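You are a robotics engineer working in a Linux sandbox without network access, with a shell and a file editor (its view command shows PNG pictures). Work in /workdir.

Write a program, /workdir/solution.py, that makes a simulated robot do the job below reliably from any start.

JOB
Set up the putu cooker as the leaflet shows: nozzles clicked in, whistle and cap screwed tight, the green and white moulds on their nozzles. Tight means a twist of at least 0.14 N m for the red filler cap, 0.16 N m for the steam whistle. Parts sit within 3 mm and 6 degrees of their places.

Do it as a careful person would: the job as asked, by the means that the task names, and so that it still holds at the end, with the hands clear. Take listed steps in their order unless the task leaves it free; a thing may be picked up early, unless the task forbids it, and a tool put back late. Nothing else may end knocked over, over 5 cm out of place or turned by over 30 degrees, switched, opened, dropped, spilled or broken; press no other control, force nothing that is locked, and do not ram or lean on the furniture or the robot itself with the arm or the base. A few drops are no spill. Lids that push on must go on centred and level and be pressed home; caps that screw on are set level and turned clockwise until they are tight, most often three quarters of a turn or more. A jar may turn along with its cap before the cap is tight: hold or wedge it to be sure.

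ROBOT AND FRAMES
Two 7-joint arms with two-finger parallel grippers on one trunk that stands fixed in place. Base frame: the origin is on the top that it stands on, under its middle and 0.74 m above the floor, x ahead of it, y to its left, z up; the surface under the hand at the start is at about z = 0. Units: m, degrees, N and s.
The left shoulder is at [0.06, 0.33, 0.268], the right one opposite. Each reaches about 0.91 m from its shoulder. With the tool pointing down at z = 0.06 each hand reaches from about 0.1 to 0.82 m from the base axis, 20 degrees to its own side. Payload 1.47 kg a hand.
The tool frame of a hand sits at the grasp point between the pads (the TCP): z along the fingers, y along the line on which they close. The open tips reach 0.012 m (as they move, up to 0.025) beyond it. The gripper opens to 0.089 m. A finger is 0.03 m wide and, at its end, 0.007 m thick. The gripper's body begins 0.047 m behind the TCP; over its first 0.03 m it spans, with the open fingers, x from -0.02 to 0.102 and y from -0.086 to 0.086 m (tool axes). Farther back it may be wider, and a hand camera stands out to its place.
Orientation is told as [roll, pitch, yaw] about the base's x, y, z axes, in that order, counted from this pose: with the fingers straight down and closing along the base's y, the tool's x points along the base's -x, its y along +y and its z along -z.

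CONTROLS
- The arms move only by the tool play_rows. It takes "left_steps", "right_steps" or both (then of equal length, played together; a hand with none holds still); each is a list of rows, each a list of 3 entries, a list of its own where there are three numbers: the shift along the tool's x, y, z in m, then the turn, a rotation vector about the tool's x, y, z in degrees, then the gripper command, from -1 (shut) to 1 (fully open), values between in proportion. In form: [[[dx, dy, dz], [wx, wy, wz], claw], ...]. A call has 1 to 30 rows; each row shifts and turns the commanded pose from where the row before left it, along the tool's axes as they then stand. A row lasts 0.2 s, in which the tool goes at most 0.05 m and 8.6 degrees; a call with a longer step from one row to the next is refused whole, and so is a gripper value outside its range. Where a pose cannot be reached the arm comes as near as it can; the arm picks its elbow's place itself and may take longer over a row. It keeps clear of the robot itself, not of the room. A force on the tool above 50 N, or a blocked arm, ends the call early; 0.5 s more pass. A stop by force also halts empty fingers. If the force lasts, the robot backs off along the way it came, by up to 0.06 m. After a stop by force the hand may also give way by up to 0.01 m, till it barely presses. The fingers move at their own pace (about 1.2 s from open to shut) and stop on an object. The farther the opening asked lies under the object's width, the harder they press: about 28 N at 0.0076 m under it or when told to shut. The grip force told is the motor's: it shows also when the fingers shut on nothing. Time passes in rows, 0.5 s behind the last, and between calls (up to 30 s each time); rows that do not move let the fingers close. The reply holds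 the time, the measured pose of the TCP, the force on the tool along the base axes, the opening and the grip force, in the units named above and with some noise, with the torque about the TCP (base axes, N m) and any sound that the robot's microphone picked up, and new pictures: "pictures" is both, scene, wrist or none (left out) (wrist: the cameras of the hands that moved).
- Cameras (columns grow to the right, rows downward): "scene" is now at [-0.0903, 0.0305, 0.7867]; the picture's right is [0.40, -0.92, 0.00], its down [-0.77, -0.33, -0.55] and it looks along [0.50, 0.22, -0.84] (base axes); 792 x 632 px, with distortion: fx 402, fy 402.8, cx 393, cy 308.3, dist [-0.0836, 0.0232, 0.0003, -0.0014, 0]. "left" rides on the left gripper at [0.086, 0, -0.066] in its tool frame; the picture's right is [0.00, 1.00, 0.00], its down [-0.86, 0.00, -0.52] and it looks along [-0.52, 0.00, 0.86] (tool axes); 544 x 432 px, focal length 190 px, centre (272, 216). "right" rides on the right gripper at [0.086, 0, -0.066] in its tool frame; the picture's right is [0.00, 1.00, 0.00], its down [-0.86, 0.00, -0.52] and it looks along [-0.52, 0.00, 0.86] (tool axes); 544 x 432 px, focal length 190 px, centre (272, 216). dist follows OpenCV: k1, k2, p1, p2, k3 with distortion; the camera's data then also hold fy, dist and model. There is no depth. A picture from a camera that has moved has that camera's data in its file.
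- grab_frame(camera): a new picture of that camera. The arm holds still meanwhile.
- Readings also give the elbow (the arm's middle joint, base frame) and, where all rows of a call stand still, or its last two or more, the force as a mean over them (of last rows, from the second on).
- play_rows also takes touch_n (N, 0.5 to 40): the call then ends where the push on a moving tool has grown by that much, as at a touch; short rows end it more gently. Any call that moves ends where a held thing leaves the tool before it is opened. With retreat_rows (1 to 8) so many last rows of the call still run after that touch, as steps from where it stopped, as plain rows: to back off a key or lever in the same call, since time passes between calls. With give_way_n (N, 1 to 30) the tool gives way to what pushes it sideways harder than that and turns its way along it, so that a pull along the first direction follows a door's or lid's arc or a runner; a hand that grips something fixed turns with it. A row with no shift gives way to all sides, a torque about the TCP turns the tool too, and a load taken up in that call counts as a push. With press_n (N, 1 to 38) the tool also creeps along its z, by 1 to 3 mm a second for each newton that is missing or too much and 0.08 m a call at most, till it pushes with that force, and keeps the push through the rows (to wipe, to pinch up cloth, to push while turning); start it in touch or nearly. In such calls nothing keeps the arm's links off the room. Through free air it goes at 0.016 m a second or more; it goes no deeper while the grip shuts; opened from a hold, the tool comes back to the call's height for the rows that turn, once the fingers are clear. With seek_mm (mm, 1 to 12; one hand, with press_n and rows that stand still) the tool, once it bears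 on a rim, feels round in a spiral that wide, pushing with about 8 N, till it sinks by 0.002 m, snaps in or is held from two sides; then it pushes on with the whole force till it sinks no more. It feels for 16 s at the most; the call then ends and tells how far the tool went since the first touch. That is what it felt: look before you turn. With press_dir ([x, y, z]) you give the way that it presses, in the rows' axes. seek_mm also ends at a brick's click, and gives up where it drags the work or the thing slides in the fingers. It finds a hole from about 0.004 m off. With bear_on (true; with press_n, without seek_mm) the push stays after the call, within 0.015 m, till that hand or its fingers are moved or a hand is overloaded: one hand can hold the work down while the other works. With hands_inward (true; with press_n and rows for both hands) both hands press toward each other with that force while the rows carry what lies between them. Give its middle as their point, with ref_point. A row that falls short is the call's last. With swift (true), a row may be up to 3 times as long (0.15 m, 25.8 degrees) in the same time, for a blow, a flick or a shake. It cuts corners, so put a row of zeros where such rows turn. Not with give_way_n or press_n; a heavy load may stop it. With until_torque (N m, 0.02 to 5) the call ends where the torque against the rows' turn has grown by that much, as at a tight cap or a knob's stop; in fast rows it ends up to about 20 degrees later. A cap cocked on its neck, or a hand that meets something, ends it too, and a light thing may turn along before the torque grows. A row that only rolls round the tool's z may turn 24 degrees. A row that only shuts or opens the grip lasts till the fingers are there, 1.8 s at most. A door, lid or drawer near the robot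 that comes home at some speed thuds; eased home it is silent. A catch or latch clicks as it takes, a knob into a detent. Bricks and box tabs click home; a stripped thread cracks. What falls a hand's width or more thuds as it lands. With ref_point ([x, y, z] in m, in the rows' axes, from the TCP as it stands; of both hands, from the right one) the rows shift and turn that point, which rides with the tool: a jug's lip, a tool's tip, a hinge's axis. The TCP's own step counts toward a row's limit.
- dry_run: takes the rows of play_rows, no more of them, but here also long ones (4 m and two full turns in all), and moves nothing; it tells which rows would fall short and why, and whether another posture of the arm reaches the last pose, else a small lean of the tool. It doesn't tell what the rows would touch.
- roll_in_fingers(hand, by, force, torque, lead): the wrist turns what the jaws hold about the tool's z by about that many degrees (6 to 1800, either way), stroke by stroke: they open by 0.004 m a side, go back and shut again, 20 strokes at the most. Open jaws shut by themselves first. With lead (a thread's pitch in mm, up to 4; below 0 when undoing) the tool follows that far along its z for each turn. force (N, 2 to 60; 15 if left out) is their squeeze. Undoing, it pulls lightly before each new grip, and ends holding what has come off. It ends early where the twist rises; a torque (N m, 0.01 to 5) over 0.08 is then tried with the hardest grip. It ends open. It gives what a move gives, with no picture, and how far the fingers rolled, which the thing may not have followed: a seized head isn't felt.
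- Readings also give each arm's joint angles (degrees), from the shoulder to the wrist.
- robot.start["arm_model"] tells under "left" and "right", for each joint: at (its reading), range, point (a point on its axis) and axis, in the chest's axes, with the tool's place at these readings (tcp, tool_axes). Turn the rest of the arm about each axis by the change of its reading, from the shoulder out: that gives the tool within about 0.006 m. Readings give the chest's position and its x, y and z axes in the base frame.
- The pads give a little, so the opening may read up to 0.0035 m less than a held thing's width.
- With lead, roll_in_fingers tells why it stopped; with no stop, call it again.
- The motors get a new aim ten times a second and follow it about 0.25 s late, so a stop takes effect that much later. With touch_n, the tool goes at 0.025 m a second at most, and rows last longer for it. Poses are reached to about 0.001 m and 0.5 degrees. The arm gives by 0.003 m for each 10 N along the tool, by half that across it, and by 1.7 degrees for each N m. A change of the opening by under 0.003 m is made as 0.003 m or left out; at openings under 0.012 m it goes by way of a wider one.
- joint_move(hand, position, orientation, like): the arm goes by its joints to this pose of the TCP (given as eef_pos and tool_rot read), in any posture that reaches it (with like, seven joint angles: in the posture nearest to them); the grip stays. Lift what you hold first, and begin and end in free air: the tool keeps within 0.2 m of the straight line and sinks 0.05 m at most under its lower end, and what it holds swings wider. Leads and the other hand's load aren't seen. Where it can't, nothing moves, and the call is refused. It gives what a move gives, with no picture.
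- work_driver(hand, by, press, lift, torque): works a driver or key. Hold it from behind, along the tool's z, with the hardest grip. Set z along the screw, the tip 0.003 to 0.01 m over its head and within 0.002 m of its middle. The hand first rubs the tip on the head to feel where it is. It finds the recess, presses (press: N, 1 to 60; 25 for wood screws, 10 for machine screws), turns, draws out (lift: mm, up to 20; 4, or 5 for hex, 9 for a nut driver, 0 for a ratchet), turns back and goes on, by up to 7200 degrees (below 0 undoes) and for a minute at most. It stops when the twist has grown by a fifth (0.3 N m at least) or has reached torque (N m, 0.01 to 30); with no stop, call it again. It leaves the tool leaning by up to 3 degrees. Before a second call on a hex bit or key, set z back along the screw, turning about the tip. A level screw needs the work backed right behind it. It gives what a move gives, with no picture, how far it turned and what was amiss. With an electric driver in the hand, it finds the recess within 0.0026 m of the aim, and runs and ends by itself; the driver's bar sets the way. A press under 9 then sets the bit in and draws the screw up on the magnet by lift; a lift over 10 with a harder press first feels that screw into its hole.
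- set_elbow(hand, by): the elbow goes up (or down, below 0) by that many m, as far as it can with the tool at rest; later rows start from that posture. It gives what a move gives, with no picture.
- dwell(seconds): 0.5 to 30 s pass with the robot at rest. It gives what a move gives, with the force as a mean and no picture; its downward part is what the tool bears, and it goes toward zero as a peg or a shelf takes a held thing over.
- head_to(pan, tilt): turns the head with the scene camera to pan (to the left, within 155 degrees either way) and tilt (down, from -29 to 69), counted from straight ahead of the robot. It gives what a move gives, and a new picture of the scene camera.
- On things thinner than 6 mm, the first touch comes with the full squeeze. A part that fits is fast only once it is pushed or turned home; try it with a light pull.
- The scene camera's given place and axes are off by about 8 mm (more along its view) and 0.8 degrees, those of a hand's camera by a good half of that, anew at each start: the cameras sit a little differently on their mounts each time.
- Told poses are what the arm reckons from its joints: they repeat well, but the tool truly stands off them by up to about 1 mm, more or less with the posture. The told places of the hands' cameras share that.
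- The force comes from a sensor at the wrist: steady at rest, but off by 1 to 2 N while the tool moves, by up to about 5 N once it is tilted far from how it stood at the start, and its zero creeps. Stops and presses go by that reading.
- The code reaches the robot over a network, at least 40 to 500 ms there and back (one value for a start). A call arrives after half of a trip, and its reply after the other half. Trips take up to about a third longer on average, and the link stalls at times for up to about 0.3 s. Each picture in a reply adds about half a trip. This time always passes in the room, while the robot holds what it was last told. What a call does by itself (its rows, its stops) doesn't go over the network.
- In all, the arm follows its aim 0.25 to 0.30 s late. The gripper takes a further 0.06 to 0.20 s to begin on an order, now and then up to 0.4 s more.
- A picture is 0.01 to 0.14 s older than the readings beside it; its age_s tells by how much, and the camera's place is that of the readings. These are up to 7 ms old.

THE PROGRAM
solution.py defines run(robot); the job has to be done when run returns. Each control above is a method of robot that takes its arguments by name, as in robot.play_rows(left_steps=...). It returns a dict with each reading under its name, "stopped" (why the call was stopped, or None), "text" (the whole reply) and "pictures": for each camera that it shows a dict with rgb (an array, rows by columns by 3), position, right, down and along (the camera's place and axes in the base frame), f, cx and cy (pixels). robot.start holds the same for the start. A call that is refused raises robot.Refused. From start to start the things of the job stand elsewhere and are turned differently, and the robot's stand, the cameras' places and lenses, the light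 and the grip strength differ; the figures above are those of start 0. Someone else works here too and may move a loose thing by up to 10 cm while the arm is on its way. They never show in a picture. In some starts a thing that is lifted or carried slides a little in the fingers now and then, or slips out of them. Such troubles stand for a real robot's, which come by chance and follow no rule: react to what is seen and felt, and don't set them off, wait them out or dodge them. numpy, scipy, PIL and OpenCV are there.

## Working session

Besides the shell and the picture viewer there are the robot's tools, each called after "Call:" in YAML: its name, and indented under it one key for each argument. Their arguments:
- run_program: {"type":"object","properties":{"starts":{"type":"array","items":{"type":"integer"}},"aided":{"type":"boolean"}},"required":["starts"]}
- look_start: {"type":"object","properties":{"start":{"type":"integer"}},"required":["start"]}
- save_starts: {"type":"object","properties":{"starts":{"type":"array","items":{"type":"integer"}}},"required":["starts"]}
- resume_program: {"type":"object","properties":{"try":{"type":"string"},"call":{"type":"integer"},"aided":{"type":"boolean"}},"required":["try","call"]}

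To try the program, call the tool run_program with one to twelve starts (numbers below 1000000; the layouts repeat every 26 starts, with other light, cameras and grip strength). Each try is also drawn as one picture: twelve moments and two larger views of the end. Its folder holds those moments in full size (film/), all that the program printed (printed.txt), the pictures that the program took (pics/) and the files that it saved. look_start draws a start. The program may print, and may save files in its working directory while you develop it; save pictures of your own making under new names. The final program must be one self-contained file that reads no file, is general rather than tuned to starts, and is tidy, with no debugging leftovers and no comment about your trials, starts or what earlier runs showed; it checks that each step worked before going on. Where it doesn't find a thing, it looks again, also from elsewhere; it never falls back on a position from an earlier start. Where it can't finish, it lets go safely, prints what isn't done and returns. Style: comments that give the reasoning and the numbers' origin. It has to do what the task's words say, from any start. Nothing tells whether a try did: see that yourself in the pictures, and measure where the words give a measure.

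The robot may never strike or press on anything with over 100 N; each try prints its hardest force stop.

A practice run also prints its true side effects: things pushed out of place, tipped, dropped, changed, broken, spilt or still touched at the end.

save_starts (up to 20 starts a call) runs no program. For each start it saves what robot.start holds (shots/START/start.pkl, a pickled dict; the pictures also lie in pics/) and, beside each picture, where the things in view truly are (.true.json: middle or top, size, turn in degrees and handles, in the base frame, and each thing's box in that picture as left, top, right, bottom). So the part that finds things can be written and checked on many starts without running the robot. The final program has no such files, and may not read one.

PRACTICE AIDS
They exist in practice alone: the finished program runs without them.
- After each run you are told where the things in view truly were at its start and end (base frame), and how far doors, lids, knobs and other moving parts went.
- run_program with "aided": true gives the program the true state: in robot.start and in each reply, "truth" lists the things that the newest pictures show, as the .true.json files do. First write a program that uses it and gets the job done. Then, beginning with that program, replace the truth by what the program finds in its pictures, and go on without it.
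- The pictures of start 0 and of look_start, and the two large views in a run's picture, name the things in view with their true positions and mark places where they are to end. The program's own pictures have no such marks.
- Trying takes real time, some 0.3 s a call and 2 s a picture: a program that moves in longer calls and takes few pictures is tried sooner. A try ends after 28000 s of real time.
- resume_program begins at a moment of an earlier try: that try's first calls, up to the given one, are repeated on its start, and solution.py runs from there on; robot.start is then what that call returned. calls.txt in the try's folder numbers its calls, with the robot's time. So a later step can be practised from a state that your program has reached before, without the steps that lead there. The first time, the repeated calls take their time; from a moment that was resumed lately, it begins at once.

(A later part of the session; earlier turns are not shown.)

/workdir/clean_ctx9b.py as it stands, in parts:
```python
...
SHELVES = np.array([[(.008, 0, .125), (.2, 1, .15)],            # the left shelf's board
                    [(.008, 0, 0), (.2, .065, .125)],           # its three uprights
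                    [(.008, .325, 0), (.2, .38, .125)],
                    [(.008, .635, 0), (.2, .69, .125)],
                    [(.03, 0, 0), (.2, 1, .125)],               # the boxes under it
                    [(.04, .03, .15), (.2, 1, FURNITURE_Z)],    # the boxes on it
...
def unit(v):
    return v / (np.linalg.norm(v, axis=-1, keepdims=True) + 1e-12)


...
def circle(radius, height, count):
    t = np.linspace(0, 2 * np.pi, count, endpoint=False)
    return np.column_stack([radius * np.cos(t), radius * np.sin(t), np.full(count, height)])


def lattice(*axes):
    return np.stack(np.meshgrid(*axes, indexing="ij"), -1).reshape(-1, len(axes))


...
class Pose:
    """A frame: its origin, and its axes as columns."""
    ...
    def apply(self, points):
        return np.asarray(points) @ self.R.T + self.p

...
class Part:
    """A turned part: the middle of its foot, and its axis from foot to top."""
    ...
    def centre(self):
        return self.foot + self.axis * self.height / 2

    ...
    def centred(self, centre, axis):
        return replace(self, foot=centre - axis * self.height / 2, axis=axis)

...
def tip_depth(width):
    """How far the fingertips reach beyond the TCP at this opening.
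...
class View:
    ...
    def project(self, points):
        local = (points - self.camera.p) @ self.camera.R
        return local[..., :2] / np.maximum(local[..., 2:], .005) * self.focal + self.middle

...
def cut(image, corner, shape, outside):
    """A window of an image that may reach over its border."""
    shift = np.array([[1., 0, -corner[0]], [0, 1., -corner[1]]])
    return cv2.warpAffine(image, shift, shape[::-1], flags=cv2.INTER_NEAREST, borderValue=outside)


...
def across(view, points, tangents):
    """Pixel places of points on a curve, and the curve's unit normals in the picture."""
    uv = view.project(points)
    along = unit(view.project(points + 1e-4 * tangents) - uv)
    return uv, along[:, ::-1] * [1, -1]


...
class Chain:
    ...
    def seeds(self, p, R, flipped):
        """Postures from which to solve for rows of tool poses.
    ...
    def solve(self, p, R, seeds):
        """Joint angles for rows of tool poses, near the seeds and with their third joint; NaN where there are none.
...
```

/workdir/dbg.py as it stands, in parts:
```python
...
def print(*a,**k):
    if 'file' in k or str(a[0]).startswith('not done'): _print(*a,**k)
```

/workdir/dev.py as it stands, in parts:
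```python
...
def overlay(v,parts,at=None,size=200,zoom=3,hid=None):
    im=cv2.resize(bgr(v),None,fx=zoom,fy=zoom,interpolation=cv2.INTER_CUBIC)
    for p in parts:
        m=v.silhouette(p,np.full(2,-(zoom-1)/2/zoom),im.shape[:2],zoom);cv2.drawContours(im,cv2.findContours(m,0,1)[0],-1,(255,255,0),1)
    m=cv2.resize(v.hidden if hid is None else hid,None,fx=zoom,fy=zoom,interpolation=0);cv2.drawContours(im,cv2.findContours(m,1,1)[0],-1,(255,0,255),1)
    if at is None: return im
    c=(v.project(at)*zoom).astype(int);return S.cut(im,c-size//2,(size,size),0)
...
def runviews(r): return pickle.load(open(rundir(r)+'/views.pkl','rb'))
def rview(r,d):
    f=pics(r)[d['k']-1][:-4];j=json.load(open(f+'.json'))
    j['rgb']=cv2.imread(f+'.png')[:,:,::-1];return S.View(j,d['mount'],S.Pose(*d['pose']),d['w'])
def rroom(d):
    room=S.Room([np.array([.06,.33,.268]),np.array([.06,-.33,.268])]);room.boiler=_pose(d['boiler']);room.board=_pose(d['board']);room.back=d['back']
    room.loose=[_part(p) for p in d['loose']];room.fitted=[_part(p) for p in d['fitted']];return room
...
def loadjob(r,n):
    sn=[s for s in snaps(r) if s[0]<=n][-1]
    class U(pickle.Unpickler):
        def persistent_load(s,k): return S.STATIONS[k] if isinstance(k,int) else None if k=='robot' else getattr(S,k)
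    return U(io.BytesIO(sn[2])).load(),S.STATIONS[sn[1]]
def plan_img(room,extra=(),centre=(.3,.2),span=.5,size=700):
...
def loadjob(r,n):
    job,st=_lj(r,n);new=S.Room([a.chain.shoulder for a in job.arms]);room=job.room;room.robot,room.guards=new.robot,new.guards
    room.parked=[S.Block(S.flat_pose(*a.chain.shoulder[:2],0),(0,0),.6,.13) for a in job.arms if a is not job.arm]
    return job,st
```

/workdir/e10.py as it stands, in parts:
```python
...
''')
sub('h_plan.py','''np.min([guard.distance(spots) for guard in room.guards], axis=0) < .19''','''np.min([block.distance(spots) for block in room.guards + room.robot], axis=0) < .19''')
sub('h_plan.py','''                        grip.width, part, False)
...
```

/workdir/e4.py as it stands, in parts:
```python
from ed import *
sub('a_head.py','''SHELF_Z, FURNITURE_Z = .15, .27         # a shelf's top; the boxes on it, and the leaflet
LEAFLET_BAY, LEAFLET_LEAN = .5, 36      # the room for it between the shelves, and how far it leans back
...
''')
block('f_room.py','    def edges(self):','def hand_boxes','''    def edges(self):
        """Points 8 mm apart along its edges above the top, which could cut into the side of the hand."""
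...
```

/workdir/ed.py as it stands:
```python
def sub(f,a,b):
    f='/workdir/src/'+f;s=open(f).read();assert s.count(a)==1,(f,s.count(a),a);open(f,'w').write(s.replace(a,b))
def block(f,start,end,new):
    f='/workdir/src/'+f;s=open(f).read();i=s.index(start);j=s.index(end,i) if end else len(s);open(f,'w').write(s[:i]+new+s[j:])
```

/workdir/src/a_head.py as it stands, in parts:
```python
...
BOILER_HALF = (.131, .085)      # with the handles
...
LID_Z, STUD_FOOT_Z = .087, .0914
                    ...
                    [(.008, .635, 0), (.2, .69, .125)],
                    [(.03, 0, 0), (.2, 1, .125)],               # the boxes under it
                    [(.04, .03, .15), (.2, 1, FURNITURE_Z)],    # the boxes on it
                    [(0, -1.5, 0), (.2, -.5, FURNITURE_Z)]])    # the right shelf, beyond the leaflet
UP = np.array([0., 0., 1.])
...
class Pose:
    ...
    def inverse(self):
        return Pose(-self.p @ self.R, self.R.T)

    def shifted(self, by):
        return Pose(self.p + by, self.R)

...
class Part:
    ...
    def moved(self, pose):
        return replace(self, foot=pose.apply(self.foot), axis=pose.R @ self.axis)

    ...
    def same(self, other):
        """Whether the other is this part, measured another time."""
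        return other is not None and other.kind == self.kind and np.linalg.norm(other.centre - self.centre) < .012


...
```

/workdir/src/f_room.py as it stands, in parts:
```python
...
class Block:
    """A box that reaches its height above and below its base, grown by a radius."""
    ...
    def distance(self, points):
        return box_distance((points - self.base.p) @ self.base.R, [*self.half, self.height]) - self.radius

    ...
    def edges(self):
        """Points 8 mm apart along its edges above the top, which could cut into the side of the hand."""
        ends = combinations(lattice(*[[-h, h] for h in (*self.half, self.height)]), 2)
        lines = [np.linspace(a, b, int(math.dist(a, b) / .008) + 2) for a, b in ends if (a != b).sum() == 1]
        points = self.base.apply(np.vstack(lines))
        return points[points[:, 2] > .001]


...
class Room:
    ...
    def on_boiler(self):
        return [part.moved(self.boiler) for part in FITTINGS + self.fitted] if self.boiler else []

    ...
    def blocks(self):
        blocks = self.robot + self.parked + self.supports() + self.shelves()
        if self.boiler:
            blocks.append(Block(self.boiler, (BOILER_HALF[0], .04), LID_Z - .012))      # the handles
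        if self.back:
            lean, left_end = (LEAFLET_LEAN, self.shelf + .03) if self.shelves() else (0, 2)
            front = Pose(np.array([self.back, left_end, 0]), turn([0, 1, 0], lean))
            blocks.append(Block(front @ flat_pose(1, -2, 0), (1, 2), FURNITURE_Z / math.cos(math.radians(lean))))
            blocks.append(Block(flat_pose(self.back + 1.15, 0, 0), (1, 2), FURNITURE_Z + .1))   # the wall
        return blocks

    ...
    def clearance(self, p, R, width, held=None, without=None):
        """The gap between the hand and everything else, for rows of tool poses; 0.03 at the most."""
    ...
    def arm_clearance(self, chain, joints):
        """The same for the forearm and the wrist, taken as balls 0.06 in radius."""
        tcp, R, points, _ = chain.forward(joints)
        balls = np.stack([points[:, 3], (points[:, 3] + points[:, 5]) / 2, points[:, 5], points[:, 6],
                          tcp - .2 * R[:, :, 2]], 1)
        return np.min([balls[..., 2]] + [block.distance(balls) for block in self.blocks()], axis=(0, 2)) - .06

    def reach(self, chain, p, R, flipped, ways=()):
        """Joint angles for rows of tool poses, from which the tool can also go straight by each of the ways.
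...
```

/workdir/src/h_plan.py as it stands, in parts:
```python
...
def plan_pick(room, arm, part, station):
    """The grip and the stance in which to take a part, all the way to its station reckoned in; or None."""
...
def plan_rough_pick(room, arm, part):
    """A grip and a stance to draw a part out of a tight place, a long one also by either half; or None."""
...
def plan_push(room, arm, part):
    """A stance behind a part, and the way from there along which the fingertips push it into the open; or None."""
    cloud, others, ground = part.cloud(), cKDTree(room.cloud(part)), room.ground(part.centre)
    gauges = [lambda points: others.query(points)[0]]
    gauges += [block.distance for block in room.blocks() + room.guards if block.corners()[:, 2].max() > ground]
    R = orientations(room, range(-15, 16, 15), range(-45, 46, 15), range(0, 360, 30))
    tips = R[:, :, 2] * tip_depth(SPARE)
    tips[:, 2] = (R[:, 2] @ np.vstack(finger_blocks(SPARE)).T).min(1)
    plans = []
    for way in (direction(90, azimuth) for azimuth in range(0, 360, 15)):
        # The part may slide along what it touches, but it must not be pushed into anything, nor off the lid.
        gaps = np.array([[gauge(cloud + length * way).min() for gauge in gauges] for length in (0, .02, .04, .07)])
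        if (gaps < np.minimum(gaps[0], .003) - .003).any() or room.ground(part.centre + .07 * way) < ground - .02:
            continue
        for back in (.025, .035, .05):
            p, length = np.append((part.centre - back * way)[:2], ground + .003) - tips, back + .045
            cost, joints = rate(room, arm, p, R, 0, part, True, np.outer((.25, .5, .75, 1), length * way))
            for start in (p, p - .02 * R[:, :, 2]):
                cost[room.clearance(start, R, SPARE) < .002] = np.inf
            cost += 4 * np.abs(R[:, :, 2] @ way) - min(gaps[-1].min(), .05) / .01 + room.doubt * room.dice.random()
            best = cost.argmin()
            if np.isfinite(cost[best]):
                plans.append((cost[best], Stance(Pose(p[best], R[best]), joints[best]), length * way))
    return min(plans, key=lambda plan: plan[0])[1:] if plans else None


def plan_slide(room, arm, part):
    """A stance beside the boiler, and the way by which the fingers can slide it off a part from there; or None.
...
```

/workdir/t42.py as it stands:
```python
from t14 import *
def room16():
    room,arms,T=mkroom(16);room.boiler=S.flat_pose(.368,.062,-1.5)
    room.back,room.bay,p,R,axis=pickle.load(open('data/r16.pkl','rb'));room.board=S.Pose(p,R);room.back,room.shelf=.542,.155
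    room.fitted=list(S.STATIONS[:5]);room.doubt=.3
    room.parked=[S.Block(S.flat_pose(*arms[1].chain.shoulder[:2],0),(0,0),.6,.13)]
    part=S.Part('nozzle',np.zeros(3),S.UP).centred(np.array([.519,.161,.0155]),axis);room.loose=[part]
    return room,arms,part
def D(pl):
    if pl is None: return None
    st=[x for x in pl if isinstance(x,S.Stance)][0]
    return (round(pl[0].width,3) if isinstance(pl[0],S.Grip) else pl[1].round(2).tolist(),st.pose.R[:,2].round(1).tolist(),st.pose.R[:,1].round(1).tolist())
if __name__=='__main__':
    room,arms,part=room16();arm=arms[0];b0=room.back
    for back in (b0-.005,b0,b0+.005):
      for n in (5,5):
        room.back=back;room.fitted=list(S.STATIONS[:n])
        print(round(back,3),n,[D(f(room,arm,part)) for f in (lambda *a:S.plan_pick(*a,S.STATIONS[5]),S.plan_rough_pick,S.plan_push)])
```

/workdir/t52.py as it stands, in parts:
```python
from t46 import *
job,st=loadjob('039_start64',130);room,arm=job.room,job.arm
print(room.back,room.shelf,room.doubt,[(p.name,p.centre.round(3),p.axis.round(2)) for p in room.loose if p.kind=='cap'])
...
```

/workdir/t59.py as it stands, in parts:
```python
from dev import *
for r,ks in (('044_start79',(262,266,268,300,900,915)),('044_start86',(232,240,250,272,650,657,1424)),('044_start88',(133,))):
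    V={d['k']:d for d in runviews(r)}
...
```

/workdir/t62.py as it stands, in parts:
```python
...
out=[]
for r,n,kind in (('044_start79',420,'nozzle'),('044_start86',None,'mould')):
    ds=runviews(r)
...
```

View /workdir/m.png

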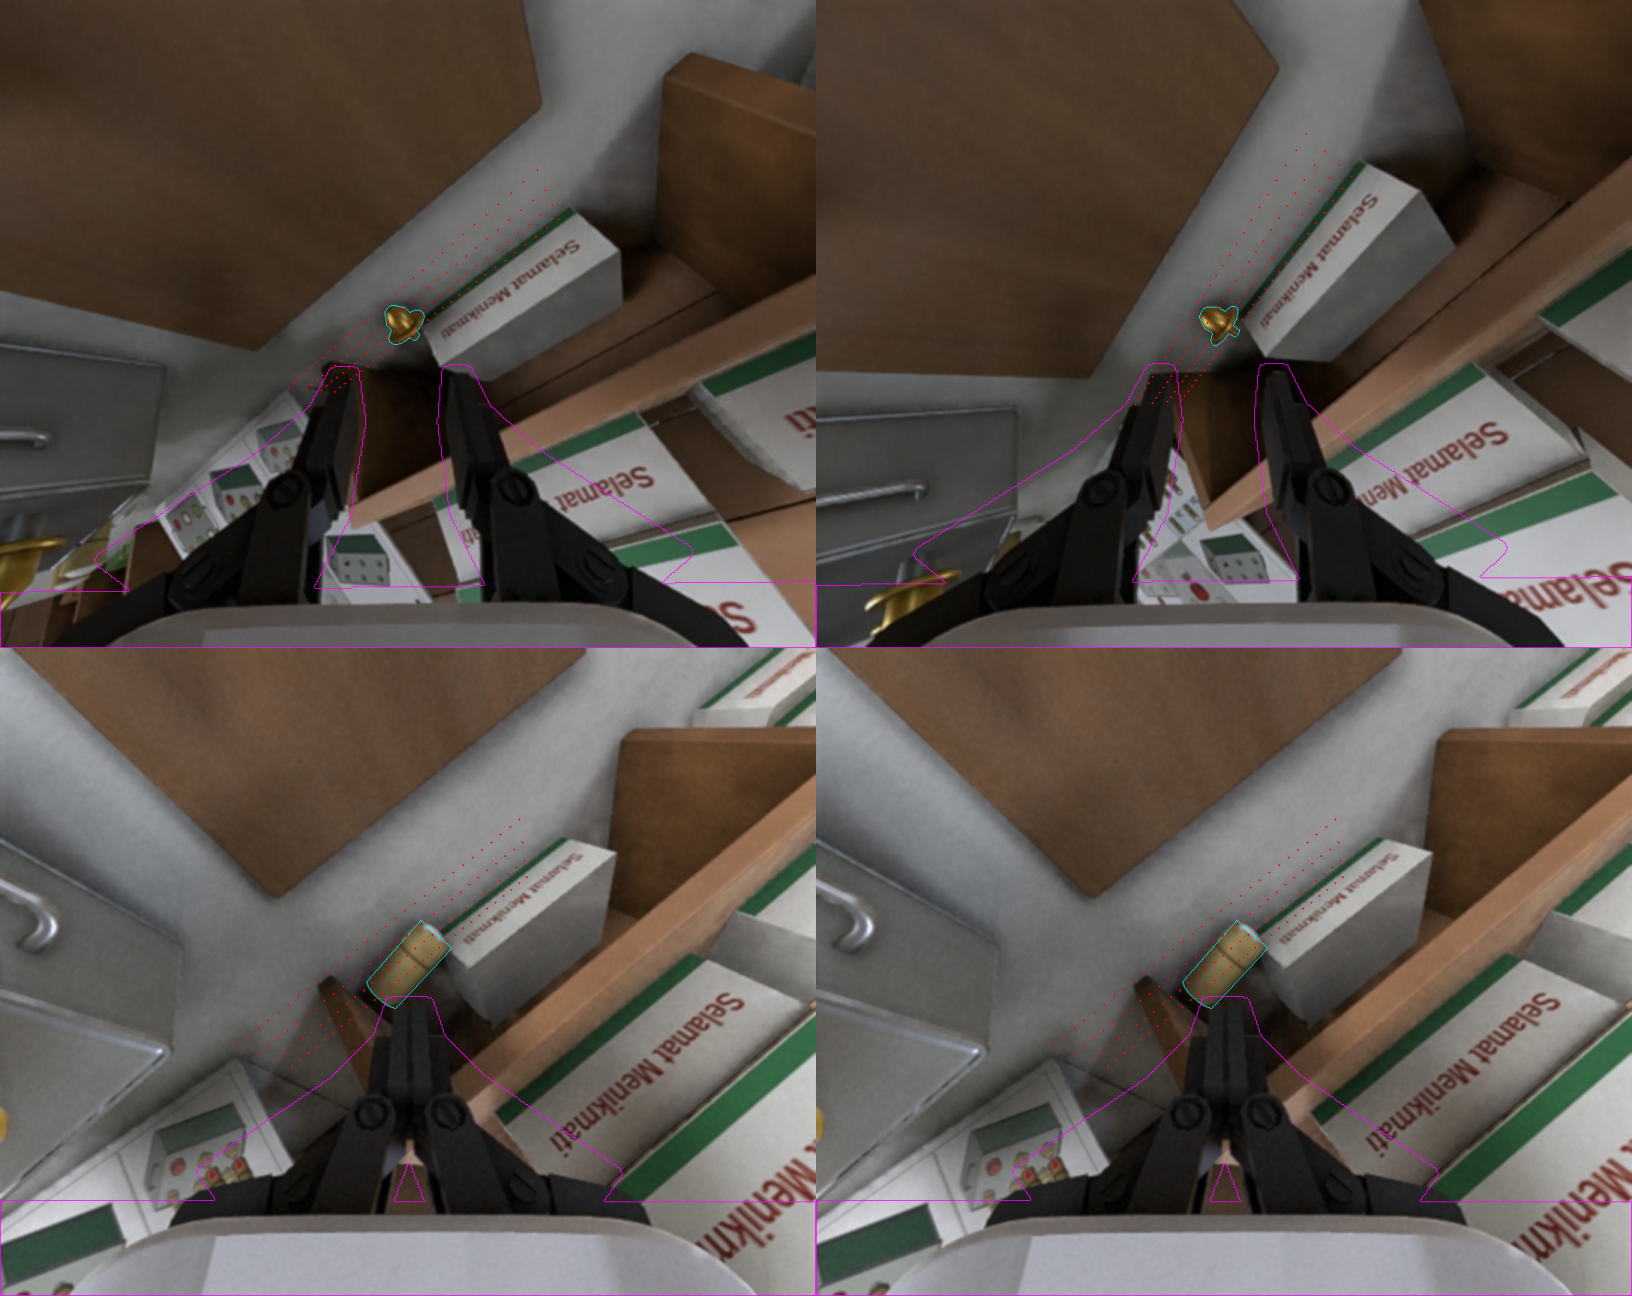

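```bash
cd /workdir && cat > t63.py <<'E'
from t42 import *
S.SHELVES[4,0,0]=float(sys.argv[1])
for r,n,kind in (('044_start79',420,'nozzle'),('044_start86',4990,'mould')):
  job,st=loadjob(r,n);room=job.room;arm=job.arms[0];room.parked=[]
  part=[p for p in room.loose if p.kind==kind and p.centre[0]>room.back]
  part=part[0] if part else S.Part('mould',np.zeros(3),S.UP,'white').centred(np.array([0.437,0.6914,0.019]),np.array([-0.251,0.9677,0.0232]))
  for k in range(2):
    room.doubt=.3*(k+1)
    t=time.time();print(sys.argv[1],r,[D(f(room,arm,part)) for f in (lambda *a:S.plan_pick(*a,st),S.plan_rough_pick,S.plan_push)],time.time()-t)
E
for d in .045 .05 .055; do python3 t63.py $d & done; wait; nproc
cat > t64.py <<'E'
from t42 import *
out=[]
for r in ['044_start79','044_start86','044_start88','044_start93','039_start64']:
    ds=runviews(r);job,_=loadjob(r,130);room=job.room
    best=[]
    for bay in (.19,.5):
        c=np.array([room.back+.05,room.shelf+bay,0]);sel=[]
        for d in ds:
            P=S.Pose(*d['pose']);cam=P.apply(S.HAND_CAMERA);along=P.R@[-.52,0,.86];u=S.unit(c-cam)
            if u@along>.75 and u[0]>.3 and (u@P.R[:,0])>-.55: sel.append((np.linalg.norm(c-cam),d['k'],d))
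        if not sel: best.append(np.zeros((400,400,3),np.uint8));continue
        d=min(sel)[2];v=rview(r,d);im=cv2.resize(bgr(v),None,fx=2,fy=2,interpolation=cv2.INTER_CUBIC)
        for dx in (.008,.03,.055):
            pts=np.array([[room.back+dx,y,0] for y in np.linspace(c[1]-.15,c[1]+.15,30)])
            for uv in v.project(pts)*2: cv2.circle(im,tuple(map(int,uv)),1,(0,0,255),-1)
        best.append(S.cut(im,(v.project(c)*2).astype(int)-200,(400,400),0))
    out.append(np.vstack(best))
cv2.imwrite('m.png',np.hstack(out))
E
python3 t64.py
```

```text
.045 044_start79 [None, None, None] 28.01972532272339
.045 044_start79 [None, None, None] 26.040220022201538
.045 044_start86 [None, None, None] 24.36418390274048
.045 044_start86 [None, None, None] 23.285078763961792
.05 044_start79 [None, None, None] 28.727330923080444
.05 044_start79 [None, None, None] 25.523664474487305
.05 044_start86 [None, None, None] 25.446638345718384
.05 044_start86 [None, None, None] 23.28397297859192
.055 044_start79 [None, None, None] 28.737079620361328
.055 044_start79 [None, None, None] 25.89039707183838
.055 044_start86 [None, None, None] 24.701249599456787
.055 044_start86 [None, None, None] 23.85754418373108
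2
```

View /workdir/m.png

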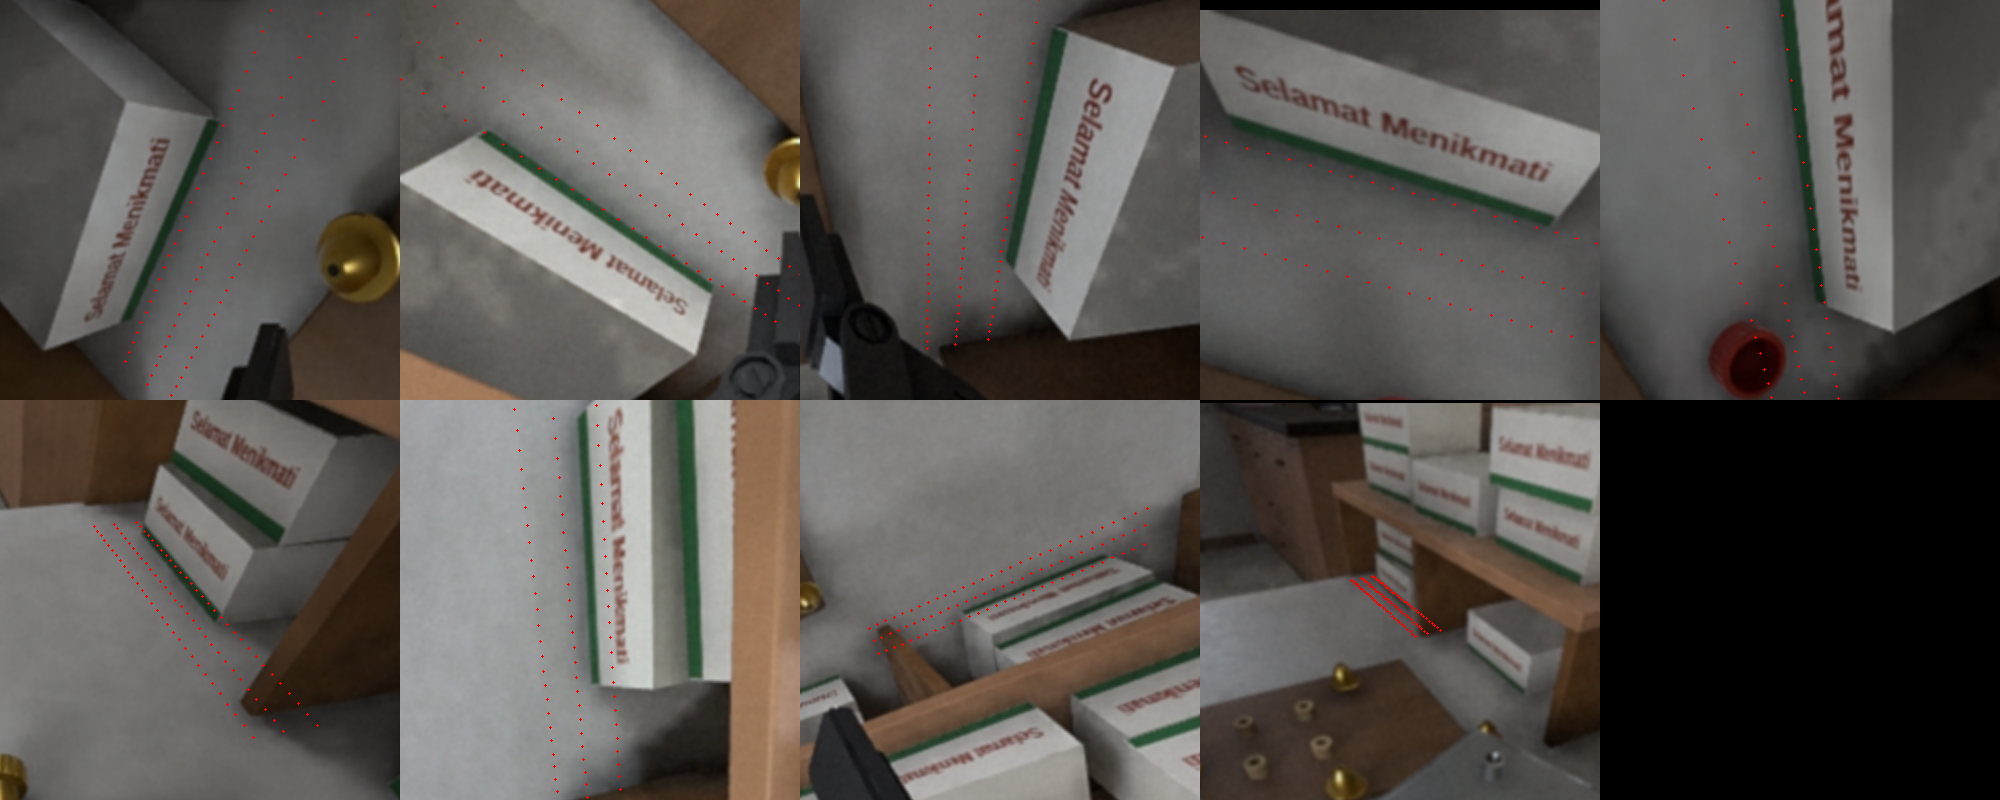

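```bash
cd /workdir && cat > t65.py <<'E'
from t42 import *
S.SHELVES[4,0,0]=.05
for r,n,kind in (('044_start79',420,'nozzle'),('044_start86',4990,'mould')):
  job,st=loadjob(r,n);room=job.room;arm=job.arms[0];room.parked=[];room.doubt=.3
  part=[p for p in room.loose if p.kind==kind and p.centre[0]>room.back]
  part=part[0] if part else S.Part('mould',np.zeros(3),S.UP,'white').centred(np.array([0.437,0.6914,0.019]),np.array([-0.251,0.9677,0.0232]))
  cloud=part.cloud();A=S.lattice(range(-40,41,10),range(-85,86,5),range(0,360,15))
  tools=Rot.from_euler('xyz',A,degrees=True).as_matrix()@S.TOOL_DOWN
  middle,jaws=cloud.mean(0),tools[:,:,1];across=(cloud-middle)@jaws.T
  widths,offsets=np.ceil(np.ptp(across,axis=0)/.007)*.007,(across.max(0)+across.min(0))/2
  res=[]
  for width in np.unique(widths):
    if width>.08: continue
    rows,side,depth=S.lattice(np.flatnonzero(widths==width),[-.008,0,.008],[.002]).T;rows=rows.astype(int)
    R,sh=tools[rows],np.column_stack([side,offsets[rows],depth]);sh[:,2]-=S.tip_depth(width)
    p=middle+(R@sh[...,None])[...,0]+(S.tip_depth(width-.004)-S.tip_depth(width+S.SPARE))*R[:,:,2]
    g=room.clearance(p,R,width+S.SPARE,without=part)
    for k in np.argsort(-g)[:8]:
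        J=room.reach(arm.chain,p[k:k+1],R[k:k+1],False)[0]
        res.append((round(g[k],4),round(width,3),A[rows[k]].tolist(),side[k],p[k].round(3).tolist(),J.round().tolist()))
  print(r,part.centre,room.back,room.shelf)
  for e in sorted(res,reverse=True)[:10]: print(e)
E
python3 t65.py | sed 's/np.float64//g'
```

```text
044_start79 [0.5646 0.2755 0.0157] 0.5383964782050836 0.13624510033182585
((0.0046), (0.042), [0, 70, 180], (0.008), [0.55, 0.275, 0.031], [nan, nan, nan, nan, nan, nan, nan])
((0.003), (0.042), [0, -30, 0], (0.008), [0.549, 0.275, 0.03], [13.0, 21.0, 0.0, 146.0, 21.0, -17.0, 171.0])
((0.0028), (0.042), [-10, 70, 165], (0.008), [0.55, 0.276, 0.031], [nan, nan, nan, nan, nan, nan, nan])
((0.0027), (0.042), [10, 70, 195], (0.008), [0.55, 0.274, 0.031], [nan, nan, nan, nan, nan, nan, nan])
((0.0018), (0.042), [20, 70, 195], (0.008), [0.55, 0.278, 0.03], [nan, nan, nan, nan, nan, nan, nan])
((0.0018), (0.042), [-20, 70, 150], (0.008), [0.55, 0.277, 0.03], [nan, nan, nan, nan, nan, nan, nan])
((0.0017), (0.042), [0, 70, 180], (0.0), [0.548, 0.275, 0.023], [nan, nan, nan, nan, nan, nan, nan])
((0.0015), (0.042), [0, -35, 0], (0.0), [0.555, 0.275, 0.033], [nan, nan, nan, nan, nan, nan, nan])
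((-0.0002), (0.035), [30, 55, 225], (0.008), [0.552, 0.274, 0.034], [13.0, 20.0, 0.0, 143.0, -151.0, 45.0, -170.0])
((-0.0006), (0.035), [40, 60, 240], (0.008), [0.55, 0.272, 0.032], [nan, nan, nan, nan, nan, nan, nan])
044_start86 [0.437  0.6914 0.019 ] 0.3968927539428699 0.6048832248814384
((-0.016), (0.077), [30, -15, 330], (0.008), [0.426, 0.692, 0.024], [nan, nan, nan, nan, nan, nan, nan])
((-0.0162), (0.077), [30, 70, 180], (-0.008), [0.427, 0.696, 0.014], [nan, nan, nan, nan, nan, nan, nan])
((-0.0165), (0.077), [20, 60, 165], (-0.008), [0.427, 0.697, 0.016], [-67.0, 45.0, 0.0, 103.0, 63.0, 74.0, -137.0])
((-0.0168), (0.077), [40, 50, 180], (0.0), [0.432, 0.697, 0.023], [-66.0, 48.0, 0.0, 95.0, 55.0, 79.0, -117.0])
((-0.0168), (0.077), [30, -10, 330], (0.008), [0.427, 0.692, 0.025], [nan, nan, nan, nan, nan, nan, nan])
((-0.0171), (0.077), [40, 55, 180], (0.0), [0.432, 0.697, 0.023], [-67.0, 49.0, 0.0, 95.0, 57.0, 81.0, -122.0])
((-0.0171), (0.077), [30, -20, 330], (0.008), [0.426, 0.693, 0.023], [nan, nan, nan, nan, nan, nan, nan])
((-0.0171), (0.077), [-30, 20, 150], (-0.008), [0.426, 0.693, 0.023], [nan, nan, nan, nan, nan, nan, nan])
((-0.0183), (0.07), [40, 75, 180], (-0.008), [0.426, 0.699, 0.014], [nan, nan, nan, nan, nan, nan, nan])
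((-0.0194), (0.07), [40, 0, 330], (0.008), [0.426, 0.689, 0.028], [nan, nan, nan, nan, nan, nan, nan])
```

```bash
cd /workdir && cat > t66.py <<'E'
from t42 import *
S.SHELVES[4,0,0]=.05
job,st=loadjob('044_start79',420);room=job.room;room.parked=[];room.doubt=.3
part=[p for p in room.loose if p.kind=='nozzle' and p.centre[0]>room.back][0]
arm=job.arms[int(sys.argv[1])]
print(arm.chain.low,arm.chain.high)
for A in ([0,-30,0],[0,-25,0],[0,70,180],[0,65,180]):
  R=(Rot.from_euler('xyz',A,degrees=True).as_matrix()@S.TOOL_DOWN)[None];p=np.array([[.549,.275,.03]])
  for d in (0,.04,.075):
    q=p-d*R[:,:,2]
    lo,hi=arm.chain.low,arm.chain.high;arm.chain.low,arm.chain.high=lo-50,hi+50
    J=[arm.chain.solve(q,R,arm.chain.seeds(q,R,f)) for f in (False,True)];arm.chain.low,arm.chain.high=lo,hi
    print(arm.hand,A,d,[j[0].round() for j in J],room.clearance(q,R,.054,without=part),[room.arm_clearance(arm.chain,j) for j in J if np.isfinite(j).all()])
for k in range(8):
    t=time.time();print(arm.hand,D(S.plan_rough_pick(room,arm,part)),time.time()-t)
E
python3 t66.py 0 > o1.txt & python3 t66.py 1 > o2.txt; wait; cat o1.txt o2.txt
```

```text
[-175. -116. -175.   -3. -175.  -95. -175.] [175. 118. 175. 181. 175. 178. 175.]
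left [0, -30, 0] 0 [array([ 13.,  21.,   0., 146.,  21., -17., 170.]), array([nan, nan, nan, nan, nan, nan, nan])] [0.0035] [array([0.0129])]
left [0, -30, 0] 0.04 [array([ 17.,  12.,   0., 149.,  39., -13., 156.]), array([nan, nan, nan, nan, nan, nan, nan])] [0.0109] [array([0.0424])]
left [0, -30, 0] 0.075 [array([  -3.,    4.,    0.,  147.,  -75.,   -2., -108.]), array([nan, nan, nan, nan, nan, nan, nan])] [0.0277] [array([0.0728])]
left [0, -25, 0] 0 [array([nan, nan, nan, nan, nan, nan, nan]), array([nan, nan, nan, nan, nan, nan, nan])] [-0.0022] []
left [0, -25, 0] 0.04 [array([  -0.,   11.,    0.,  144.,  -47.,   -0., -133.]), array([nan, nan, nan, nan, nan, nan, nan])] [0.0067] [array([0.0334])]
left [0, -25, 0] 0.075 [array([   4.,    2.,    0.,  150.,  -25.,    4., -151.]), array([ -14.,   16.,   33.,  123., -221.,  -24.,   51.])] [0.0201] [array([0.0644]), array([0.0644])]
left [0, 70, 180] 0 [array([ 12.,  55.,   0., 143.,  11., -88.,   4.]), array([ -28.,   29.,   33.,  149., -172.,   65.,  163.])] [0.006] [array([-0.0269]), array([0.0112])]
left [0, 70, 180] 0.04 [array([ 14.,  53.,   0., 151.,  13., -93.,   6.]), array([ -26.,   21.,   33.,  157., -170.,   67.,  167.])] [0.022] [array([-0.0131]), array([0.0249])]
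left [0, 70, 180] 0.075 [array([ 16.,  52.,   0., 157.,  15., -98.,   7.]), array([ -22.,   62.,   33.,  155.,    5., -103.,  -28.])] [0.0241] [array([-0.0008]), array([0.0068])]
left [0, 65, 180] 0 [array([ 12.,  50.,   0., 146.,  11., -81.,   3.]), array([ -27.,   26.,   33.,  147., -170.,   56.,  163.])] [-0.004] [array([-0.0045]), array([0.0233])]
left [0, 65, 180] 0.04 [array([ 14.,  47.,   0., 154.,  13., -85.,   5.]), array([ -25.,   17.,   33.,  155., -168.,   56.,  168.])] [0.024] [array([0.0125]), array([0.0402])]
left [0, 65, 180] 0.075 [array([ 16.,  44.,   0., 160.,  14., -88.,   6.]), array([ -22.,    8.,   33.,  161., -166.,   54.,  172.])] [0.0289] [array([0.0275]), array([0.055])]
left None 3.370945930480957
left None 2.8174989223480225
left (np.float64(0.042), [0.9, 0.1, -0.3], [0.0, -1.0, -0.1]) 2.974860429763794
left None 3.4287006855010986
left None 3.318955659866333
left None 3.3780665397644043
left None 3.42669677734375
left None 3.0430338382720947
[-175. -116. -175.   -3. -175.  -95. -175.] [175. 118. 175. 181. 175. 178. 175.]
right [0, -30, 0] 0 [array([  57.,   71.,    0.,   45.,  -32.,   51., -105.]), array([nan, nan, nan, nan, nan, nan, nan])] [0.0035] [array([0.013])]
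right [0, -30, 0] 0.04 [array([  58.,   63.,    0.,   54.,  -33.,   51., -104.]), array([nan, nan, nan, nan, nan, nan, nan])] [0.0109] [array([0.0424])]
right [0, -30, 0] 0.075 [array([  59.,   57.,    0.,   59.,  -33.,   52., -103.]), array([nan, nan, nan, nan, nan, nan, nan])] [0.0277] [array([0.0728])]
right [0, -25, 0] 0 [array([  56.,   75.,    0.,   36.,  -25.,   57., -112.]), array([nan, nan, nan, nan, nan, nan, nan])] [-0.0022] [array([0.0027])]
right [0, -25, 0] 0.04 [array([  57.,   66.,    0.,   47.,  -25.,   56., -110.]), array([nan, nan, nan, nan, nan, nan, nan])] [0.0067] [array([0.0334])]
right [0, -25, 0] 0.075 [array([  58.,   60.,    0.,   52.,  -25.,   57., -110.]), array([nan, nan, nan, nan, nan, nan, nan])] [0.0201] [array([0.0644])]
right [0, 70, 180] 0 [array([ 63.,  71.,   0.,  59., -90.,  57., 125.]), array([nan, nan, nan, nan, nan, nan, nan])] [0.006] [array([0.0112])]
right [0, 70, 180] 0.04 [array([ 67.,  65.,   0.,  67., -90.,  60., 128.]), array([nan, nan, nan, nan, nan, nan, nan])] [0.022] [array([0.0249])]
right [0, 70, 180] 0.075 [array([ 70.,  61.,   0.,  73., -89.,  62., 130.]), array([nan, nan, nan, nan, nan, nan, nan])] [0.0241] [array([0.0369])]
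right [0, 65, 180] 0 [array([ 62.,  69.,   0.,  59., -85.,  54., 121.]), array([nan, nan, nan, nan, nan, nan, nan])] [-0.004] [array([0.0233])]
right [0, 65, 180] 0.04 [array([ 65.,  63.,   0.,  68., -85.,  56., 124.]), array([nan, nan, nan, nan, nan, nan, nan])] [0.024] [array([0.0402])]
right [0, 65, 180] 0.075 [array([ 68.,  59.,   0.,  73., -84.,  58., 125.]), array([nan, nan, nan, nan, nan, nan, nan])] [0.0289] [array([0.055])]
right None 3.0076398849487305
right (np.float64(0.042), [0.9, 0.0, -0.3], [0.1, -1.0, 0.1]) 3.0216541290283203
right (np.float64(0.042), [0.9, 0.1, -0.3], [0.0, -1.0, -0.1]) 3.4548330307006836
right (np.float64(0.042), [0.9, -0.0, -0.3], [-0.0, -1.0, 0.0]) 2.97625470161438
right (np.float64(0.042), [0.9, -0.1, -0.3], [-0.1, -1.0, 0.1]) 2.8451693058013916
right (np.float64(0.042), [0.9, -0.1, -0.3], [-0.1, -1.0, 0.0]) 3.2482476234436035
right (np.float64(0.042), [0.6, -0.0, -0.8], [0.1, 1.0, 0.0]) 3.3254854679107666
right None 3.1494860649108887
```

```bash
cd /workdir && python3 - <<'E'
from ed import *
sub('a_head.py','''                    [(.03, 0, 0), (.2, 1, .125)],               # the boxes under it
''','''                    [(.05, 0, 0), (.2, .35, .125)],             # the boxes under it
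                    [(.035, .35, 0), (.2, 1, .125)],
''')
sub('f_room.py','''            blocks.append(Block(self.boiler, (BOILER_HALF[0], .04), LID_Z - .012))      # the handles
''','''            blocks.append(Block(self.boiler.shifted(.0625 * UP), (BOILER_HALF[0], .04), .0125))     # the handles
''')
sub('f_room.py','''        balls = np.stack([points[:, 3], (points[:, 3] + points[:, 5]) / 2, points[:, 5], points[:, 6],
                          tcp - .2 * R[:, :, 2]], 1)
        return np.min([balls[..., 2]] + [block.distance(balls) for block in self.blocks()], axis=(0, 2)) - .06
''','''        balls = np.stack([*np.linspace(points[:, 3], points[:, 5], 5), points[:, 6], tcp - .2 * R[:, :, 2]], 1)
        gaps = [balls[..., 2]] + [block.distance(balls) for block in self.blocks()]
        gaps += [np.linalg.norm(balls - part.top, axis=-1) for part in self.loose + self.on_boiler()]
        return np.min(gaps, axis=(0, 2)) - .06
''')
E
cat > t67.py <<'E'
from t42 import *
r='044_start88';job,st=loadjob(r,630);room=job.room;room.parked=[];room.doubt=.3
part=min([p for p in room.loose if p.kind=='mould'],key=lambda p:np.linalg.norm(p.centre[:2]-[.46,.009]))
print(job.arm.hand,part.centre,part.axis,room.boiler.p,room.boiler.yaw,room.back,room.shelf,part.moved(room.boiler.inverse()).centre)
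for arm in job.arms:
  for k in range(2):
    t=time.time();print(arm.hand,[D(f(room,arm,part)) for f in (S.plan_rough_pick,S.plan_push,S.plan_slide)],time.time()-t)
sel=[]
for d in runviews(r):
    q=[p for p in rroom(d).loose if p.same(part)]
    cam=S.Pose(*d['pose']).apply(S.HAND_CAMERA)
    if q and np.linalg.norm(cam-part.centre)<.3: sel.append((cam[2],d['k'],d))
sel.sort();row=[]
for _,_,d in (sel[0],sel[len(sel)//2]):
    v=rview(r,d);im=overlay(v,[part],zoom=3)
    for uv in v.project(S.Block(rroom(d).boiler.shifted(.0625*S.UP),(.131,.04),.0125).edges())*3: cv2.circle(im,tuple(map(int,uv)),1,(0,0,255),-1)
    row.append(S.cut(im,(v.project(part.centre)*3).astype(int)-350,(700,700),0))
cv2.imwrite('m.png',np.hstack(row+[plan_img(room,centre=(.3,0))]))
E
python3 t67.py
```

```text
right [0.4599 0.0106 0.0177] [0.0544 0.9985 0.0084] [ 0.3292 -0.0283  0.    ] 176.6229182575966 0.5422733204501249 0.0903723315565948 [-0.1282 -0.0465  0.0177]
left [None, None, ([-0.06, -1.0, 0.0], [-0.0, -0.2, -1.0], [1.0, -0.1, -0.0])] 8.27932095527649
left [None, None, ([-0.06, -1.0, 0.0], [-0.0, -0.2, -1.0], [1.0, -0.1, -0.0])] 7.343644618988037
right [None, None, ([-0.06, -1.0, 0.0], [-0.0, -0.2, -1.0], [1.0, -0.1, -0.0])] 9.583733558654785
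right [None, None, ([-0.06, -1.0, 0.0], [-0.0, -0.2, -1.0], [1.0, -0.1, -0.0])] 9.577378511428833
```

View /workdir/m.png

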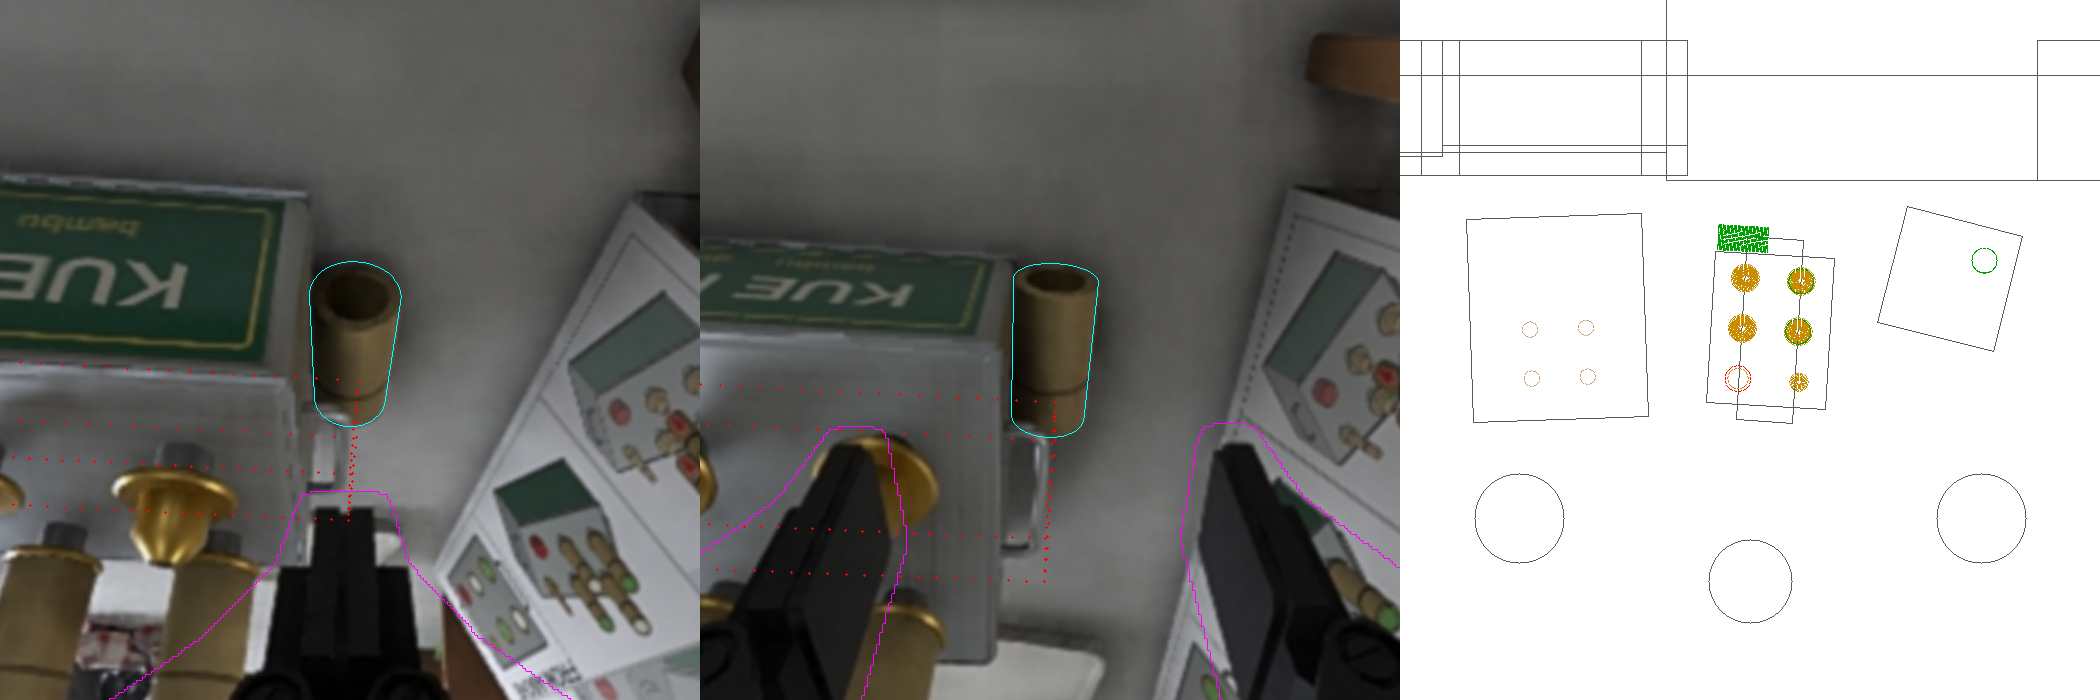

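```bash
cd /workdir && python3 - <<'E'
from ed import *
sub('h_plan.py','''        for back in (.025, .035, .05):
''','''        for back in np.add(((part.centre - cloud) @ way).max(), (.007, .018, .032)):
''')
E
cat > t67.py <<'E'
from t42 import *
r='044_start88';job,st=loadjob(r,630);room=job.room;room.parked=[];room.doubt=.3
part=min([p for p in room.loose if p.kind=='mould'],key=lambda p:np.linalg.norm(p.centre[:2]-[.46,.009]))
print(job.slid)
for arm in job.arms:
  for k in range(3):
    t=time.time();print(arm.hand,[D(f(room,arm,part)) for f in (S.plan_push,)],time.time()-t)
room.boiler=room.boiler.shifted(S.SLIDE*S.plan_slide(room,arm,part)[1])
for arm in job.arms:
  for k in range(2):
    t=time.time();print(arm.hand,[D(f(room,arm,part)) for f in (S.plan_rough_pick,S.plan_push,)],time.time()-t)
job,st=loadjob('044_start86',4990);room=job.room;arm=job.arms[0];room.parked=[];room.doubt=.3
part=S.Part('mould',np.zeros(3),S.UP,'white').centred(np.array([0.437,0.6914,0.019]),np.array([-0.251,0.9677,0.0232]))
for k in range(3):
    t=time.time();print(arm.hand,[D(f(room,arm,part)) for f in (S.plan_rough_pick,S.plan_push,)],time.time()-t)
E
python3 t67.py > o1.txt & cat t46.py; python3 t46.py; wait; cat o1.txt; grep -v '^ ' runs/044_start88*/printed.txt | cut -c1-150 | sed 's/^[0-9 ]*//' | uniq -c | head -40
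```

```text
from t42 import *
def cases():
    room,arms,part=room16();yield '16',room,arms[0],part,S.STATIONS[5]
    for r,n,sh in (('032_start13',500,.155),('032_start12',1500,.155)):
        job,st=loadjob(r,n);room=job.room;room.doubt=.3;room.shelf=sh
        c=[p for p in room.loose if p.kind==st.kind and p.tilt>60]
        if not c:
            for d in runviews(r)[::-1]:
                c=[S.Part(*p) for p in d['loose'] if p[0]==st.kind and p[2][2]<.5]
                if c: room.loose.append(c[0]);break
        yield r,room,job.arm,c[0],st
if __name__=='__main__':
  for name,room,arm,part,st in cases():
    b=room.boiler
    for d in ((0,0,0),(0,-.035,0),(-.035,0,0),(-.025,-.025,0)):
        room.boiler=b.shifted(np.array(d));print(name,d,[D(f(room,arm,part)) for f in (lambda *a:S.plan_pick(*a,st),S.plan_rough_pick,S.plan_push)])
16 (0, 0, 0) [None, None, None]
16 (0, -0.035, 0) [None, (np.float64(0.042), [0.3, 0.0, -1.0], [-0.1, 1.0, -0.0]), None]
16 (-0.035, 0, 0) [None, (np.float64(0.035), [0.3, -0.2, -0.9], [0.3, 1.0, -0.1]), None]
16 (-0.025, -0.025, 0) [None, (np.float64(0.035), [0.3, -0.1, -1.0], [0.3, 1.0, 0.0]), None]
032_start13 (0, 0, 0) [None, (np.float64(0.035), [-0.0, -0.5, -0.9], [1.0, -0.1, 0.0]), ([0.1, 0.0, 0.0], [0.1, -0.6, -0.8], [-1.0, -0.1, -0.1])]
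032_start13 (0, -0.035, 0) [None, (np.float64(0.035), [0.0, -0.0, -1.0], [1.0, 0.1, 0.0]), ([0.1, 0.0, 0.0], [-0.0, 0.0, -1.0], [1.0, -0.1, -0.0])]
032_start13 (-0.035, 0, 0) [None, (np.float64(0.035), [-0.0, -0.3, -1.0], [0.9, -0.3, 0.1]), ([0.1, 0.0, 0.0], [0.1, -0.5, -0.8], [-1.0, -0.0, -0.1])]
032_start13 (-0.025, -0.025, 0) [None, (np.float64(0.035), [-0.1, -0.1, -1.0], [1.0, 0.0, -0.1]), ([0.1, 0.0, 0.0], [-0.1, -0.1, -1.0], [1.0, -0.2, -0.0])]
032_start12 (0, 0, 0) [None, (np.float64(0.042), [-0.3, -0.0, -1.0], [-0.1, 1.0, 0.0]), None]
032_start12 (0, -0.035, 0) [None, (np.float64(0.042), [-0.3, -0.0, -0.9], [-0.2, 1.0, 0.0]), None]
032_start12 (-0.035, 0, 0) [(0.036, [-0.2, -0.0, -1.0], [-0.2, 1.0, -0.0]), (np.float64(0.042), [0.3, 0.1, -0.9], [0.1, -1.0, -0.1]), ([0.0, 0.1, 0.0], [-0.1, -0.0, -1.0], [-1.0, 0.2, 0.0])]
032_start12 (-0.025, -0.025, 0) [(0.036, [-0.2, -0.0, -1.0], [-0.2, 1.0, -0.0]), (np.float64(0.042), [0.2, -0.2, -1.0], [0.1, -1.0, 0.2]), ([-0.0, -0.1, 0.0], [0.0, -0.0, -1.0], [-1.0, 0.2, -0.0])]
True
left [None] 9.064680814743042
left [None] 8.258612871170044
left [None] 8.357357025146484
right [None] 8.39780592918396
right [None] 8.166069984436035
right [None] 8.035713195800781
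left [(np.float64(0.042), [-0.1, -0.2, -1.0], [1.0, -0.2, -0.0]), None] 14.825584173202515
left [(np.float64(0.042), [0.0, -0.3, -1.0], [1.0, -0.2, 0.1]), None] 14.9646897315979
right [(np.float64(0.042), [-0.1, -0.0, -1.0], [1.0, -0.0, -0.1]), None] 15.156916618347168
right [(np.float64(0.042), [0.1, -0.1, -1.0], [1.0, -0.2, 0.1]), None] 15.736500024795532
left [None, None] 6.926923036575317
left [None, None] 6.826040744781494
left [None, None] 6.847796201705933
      1 not done: the green mould at [-0.072 -0.04 ] from the boiler's middle
```

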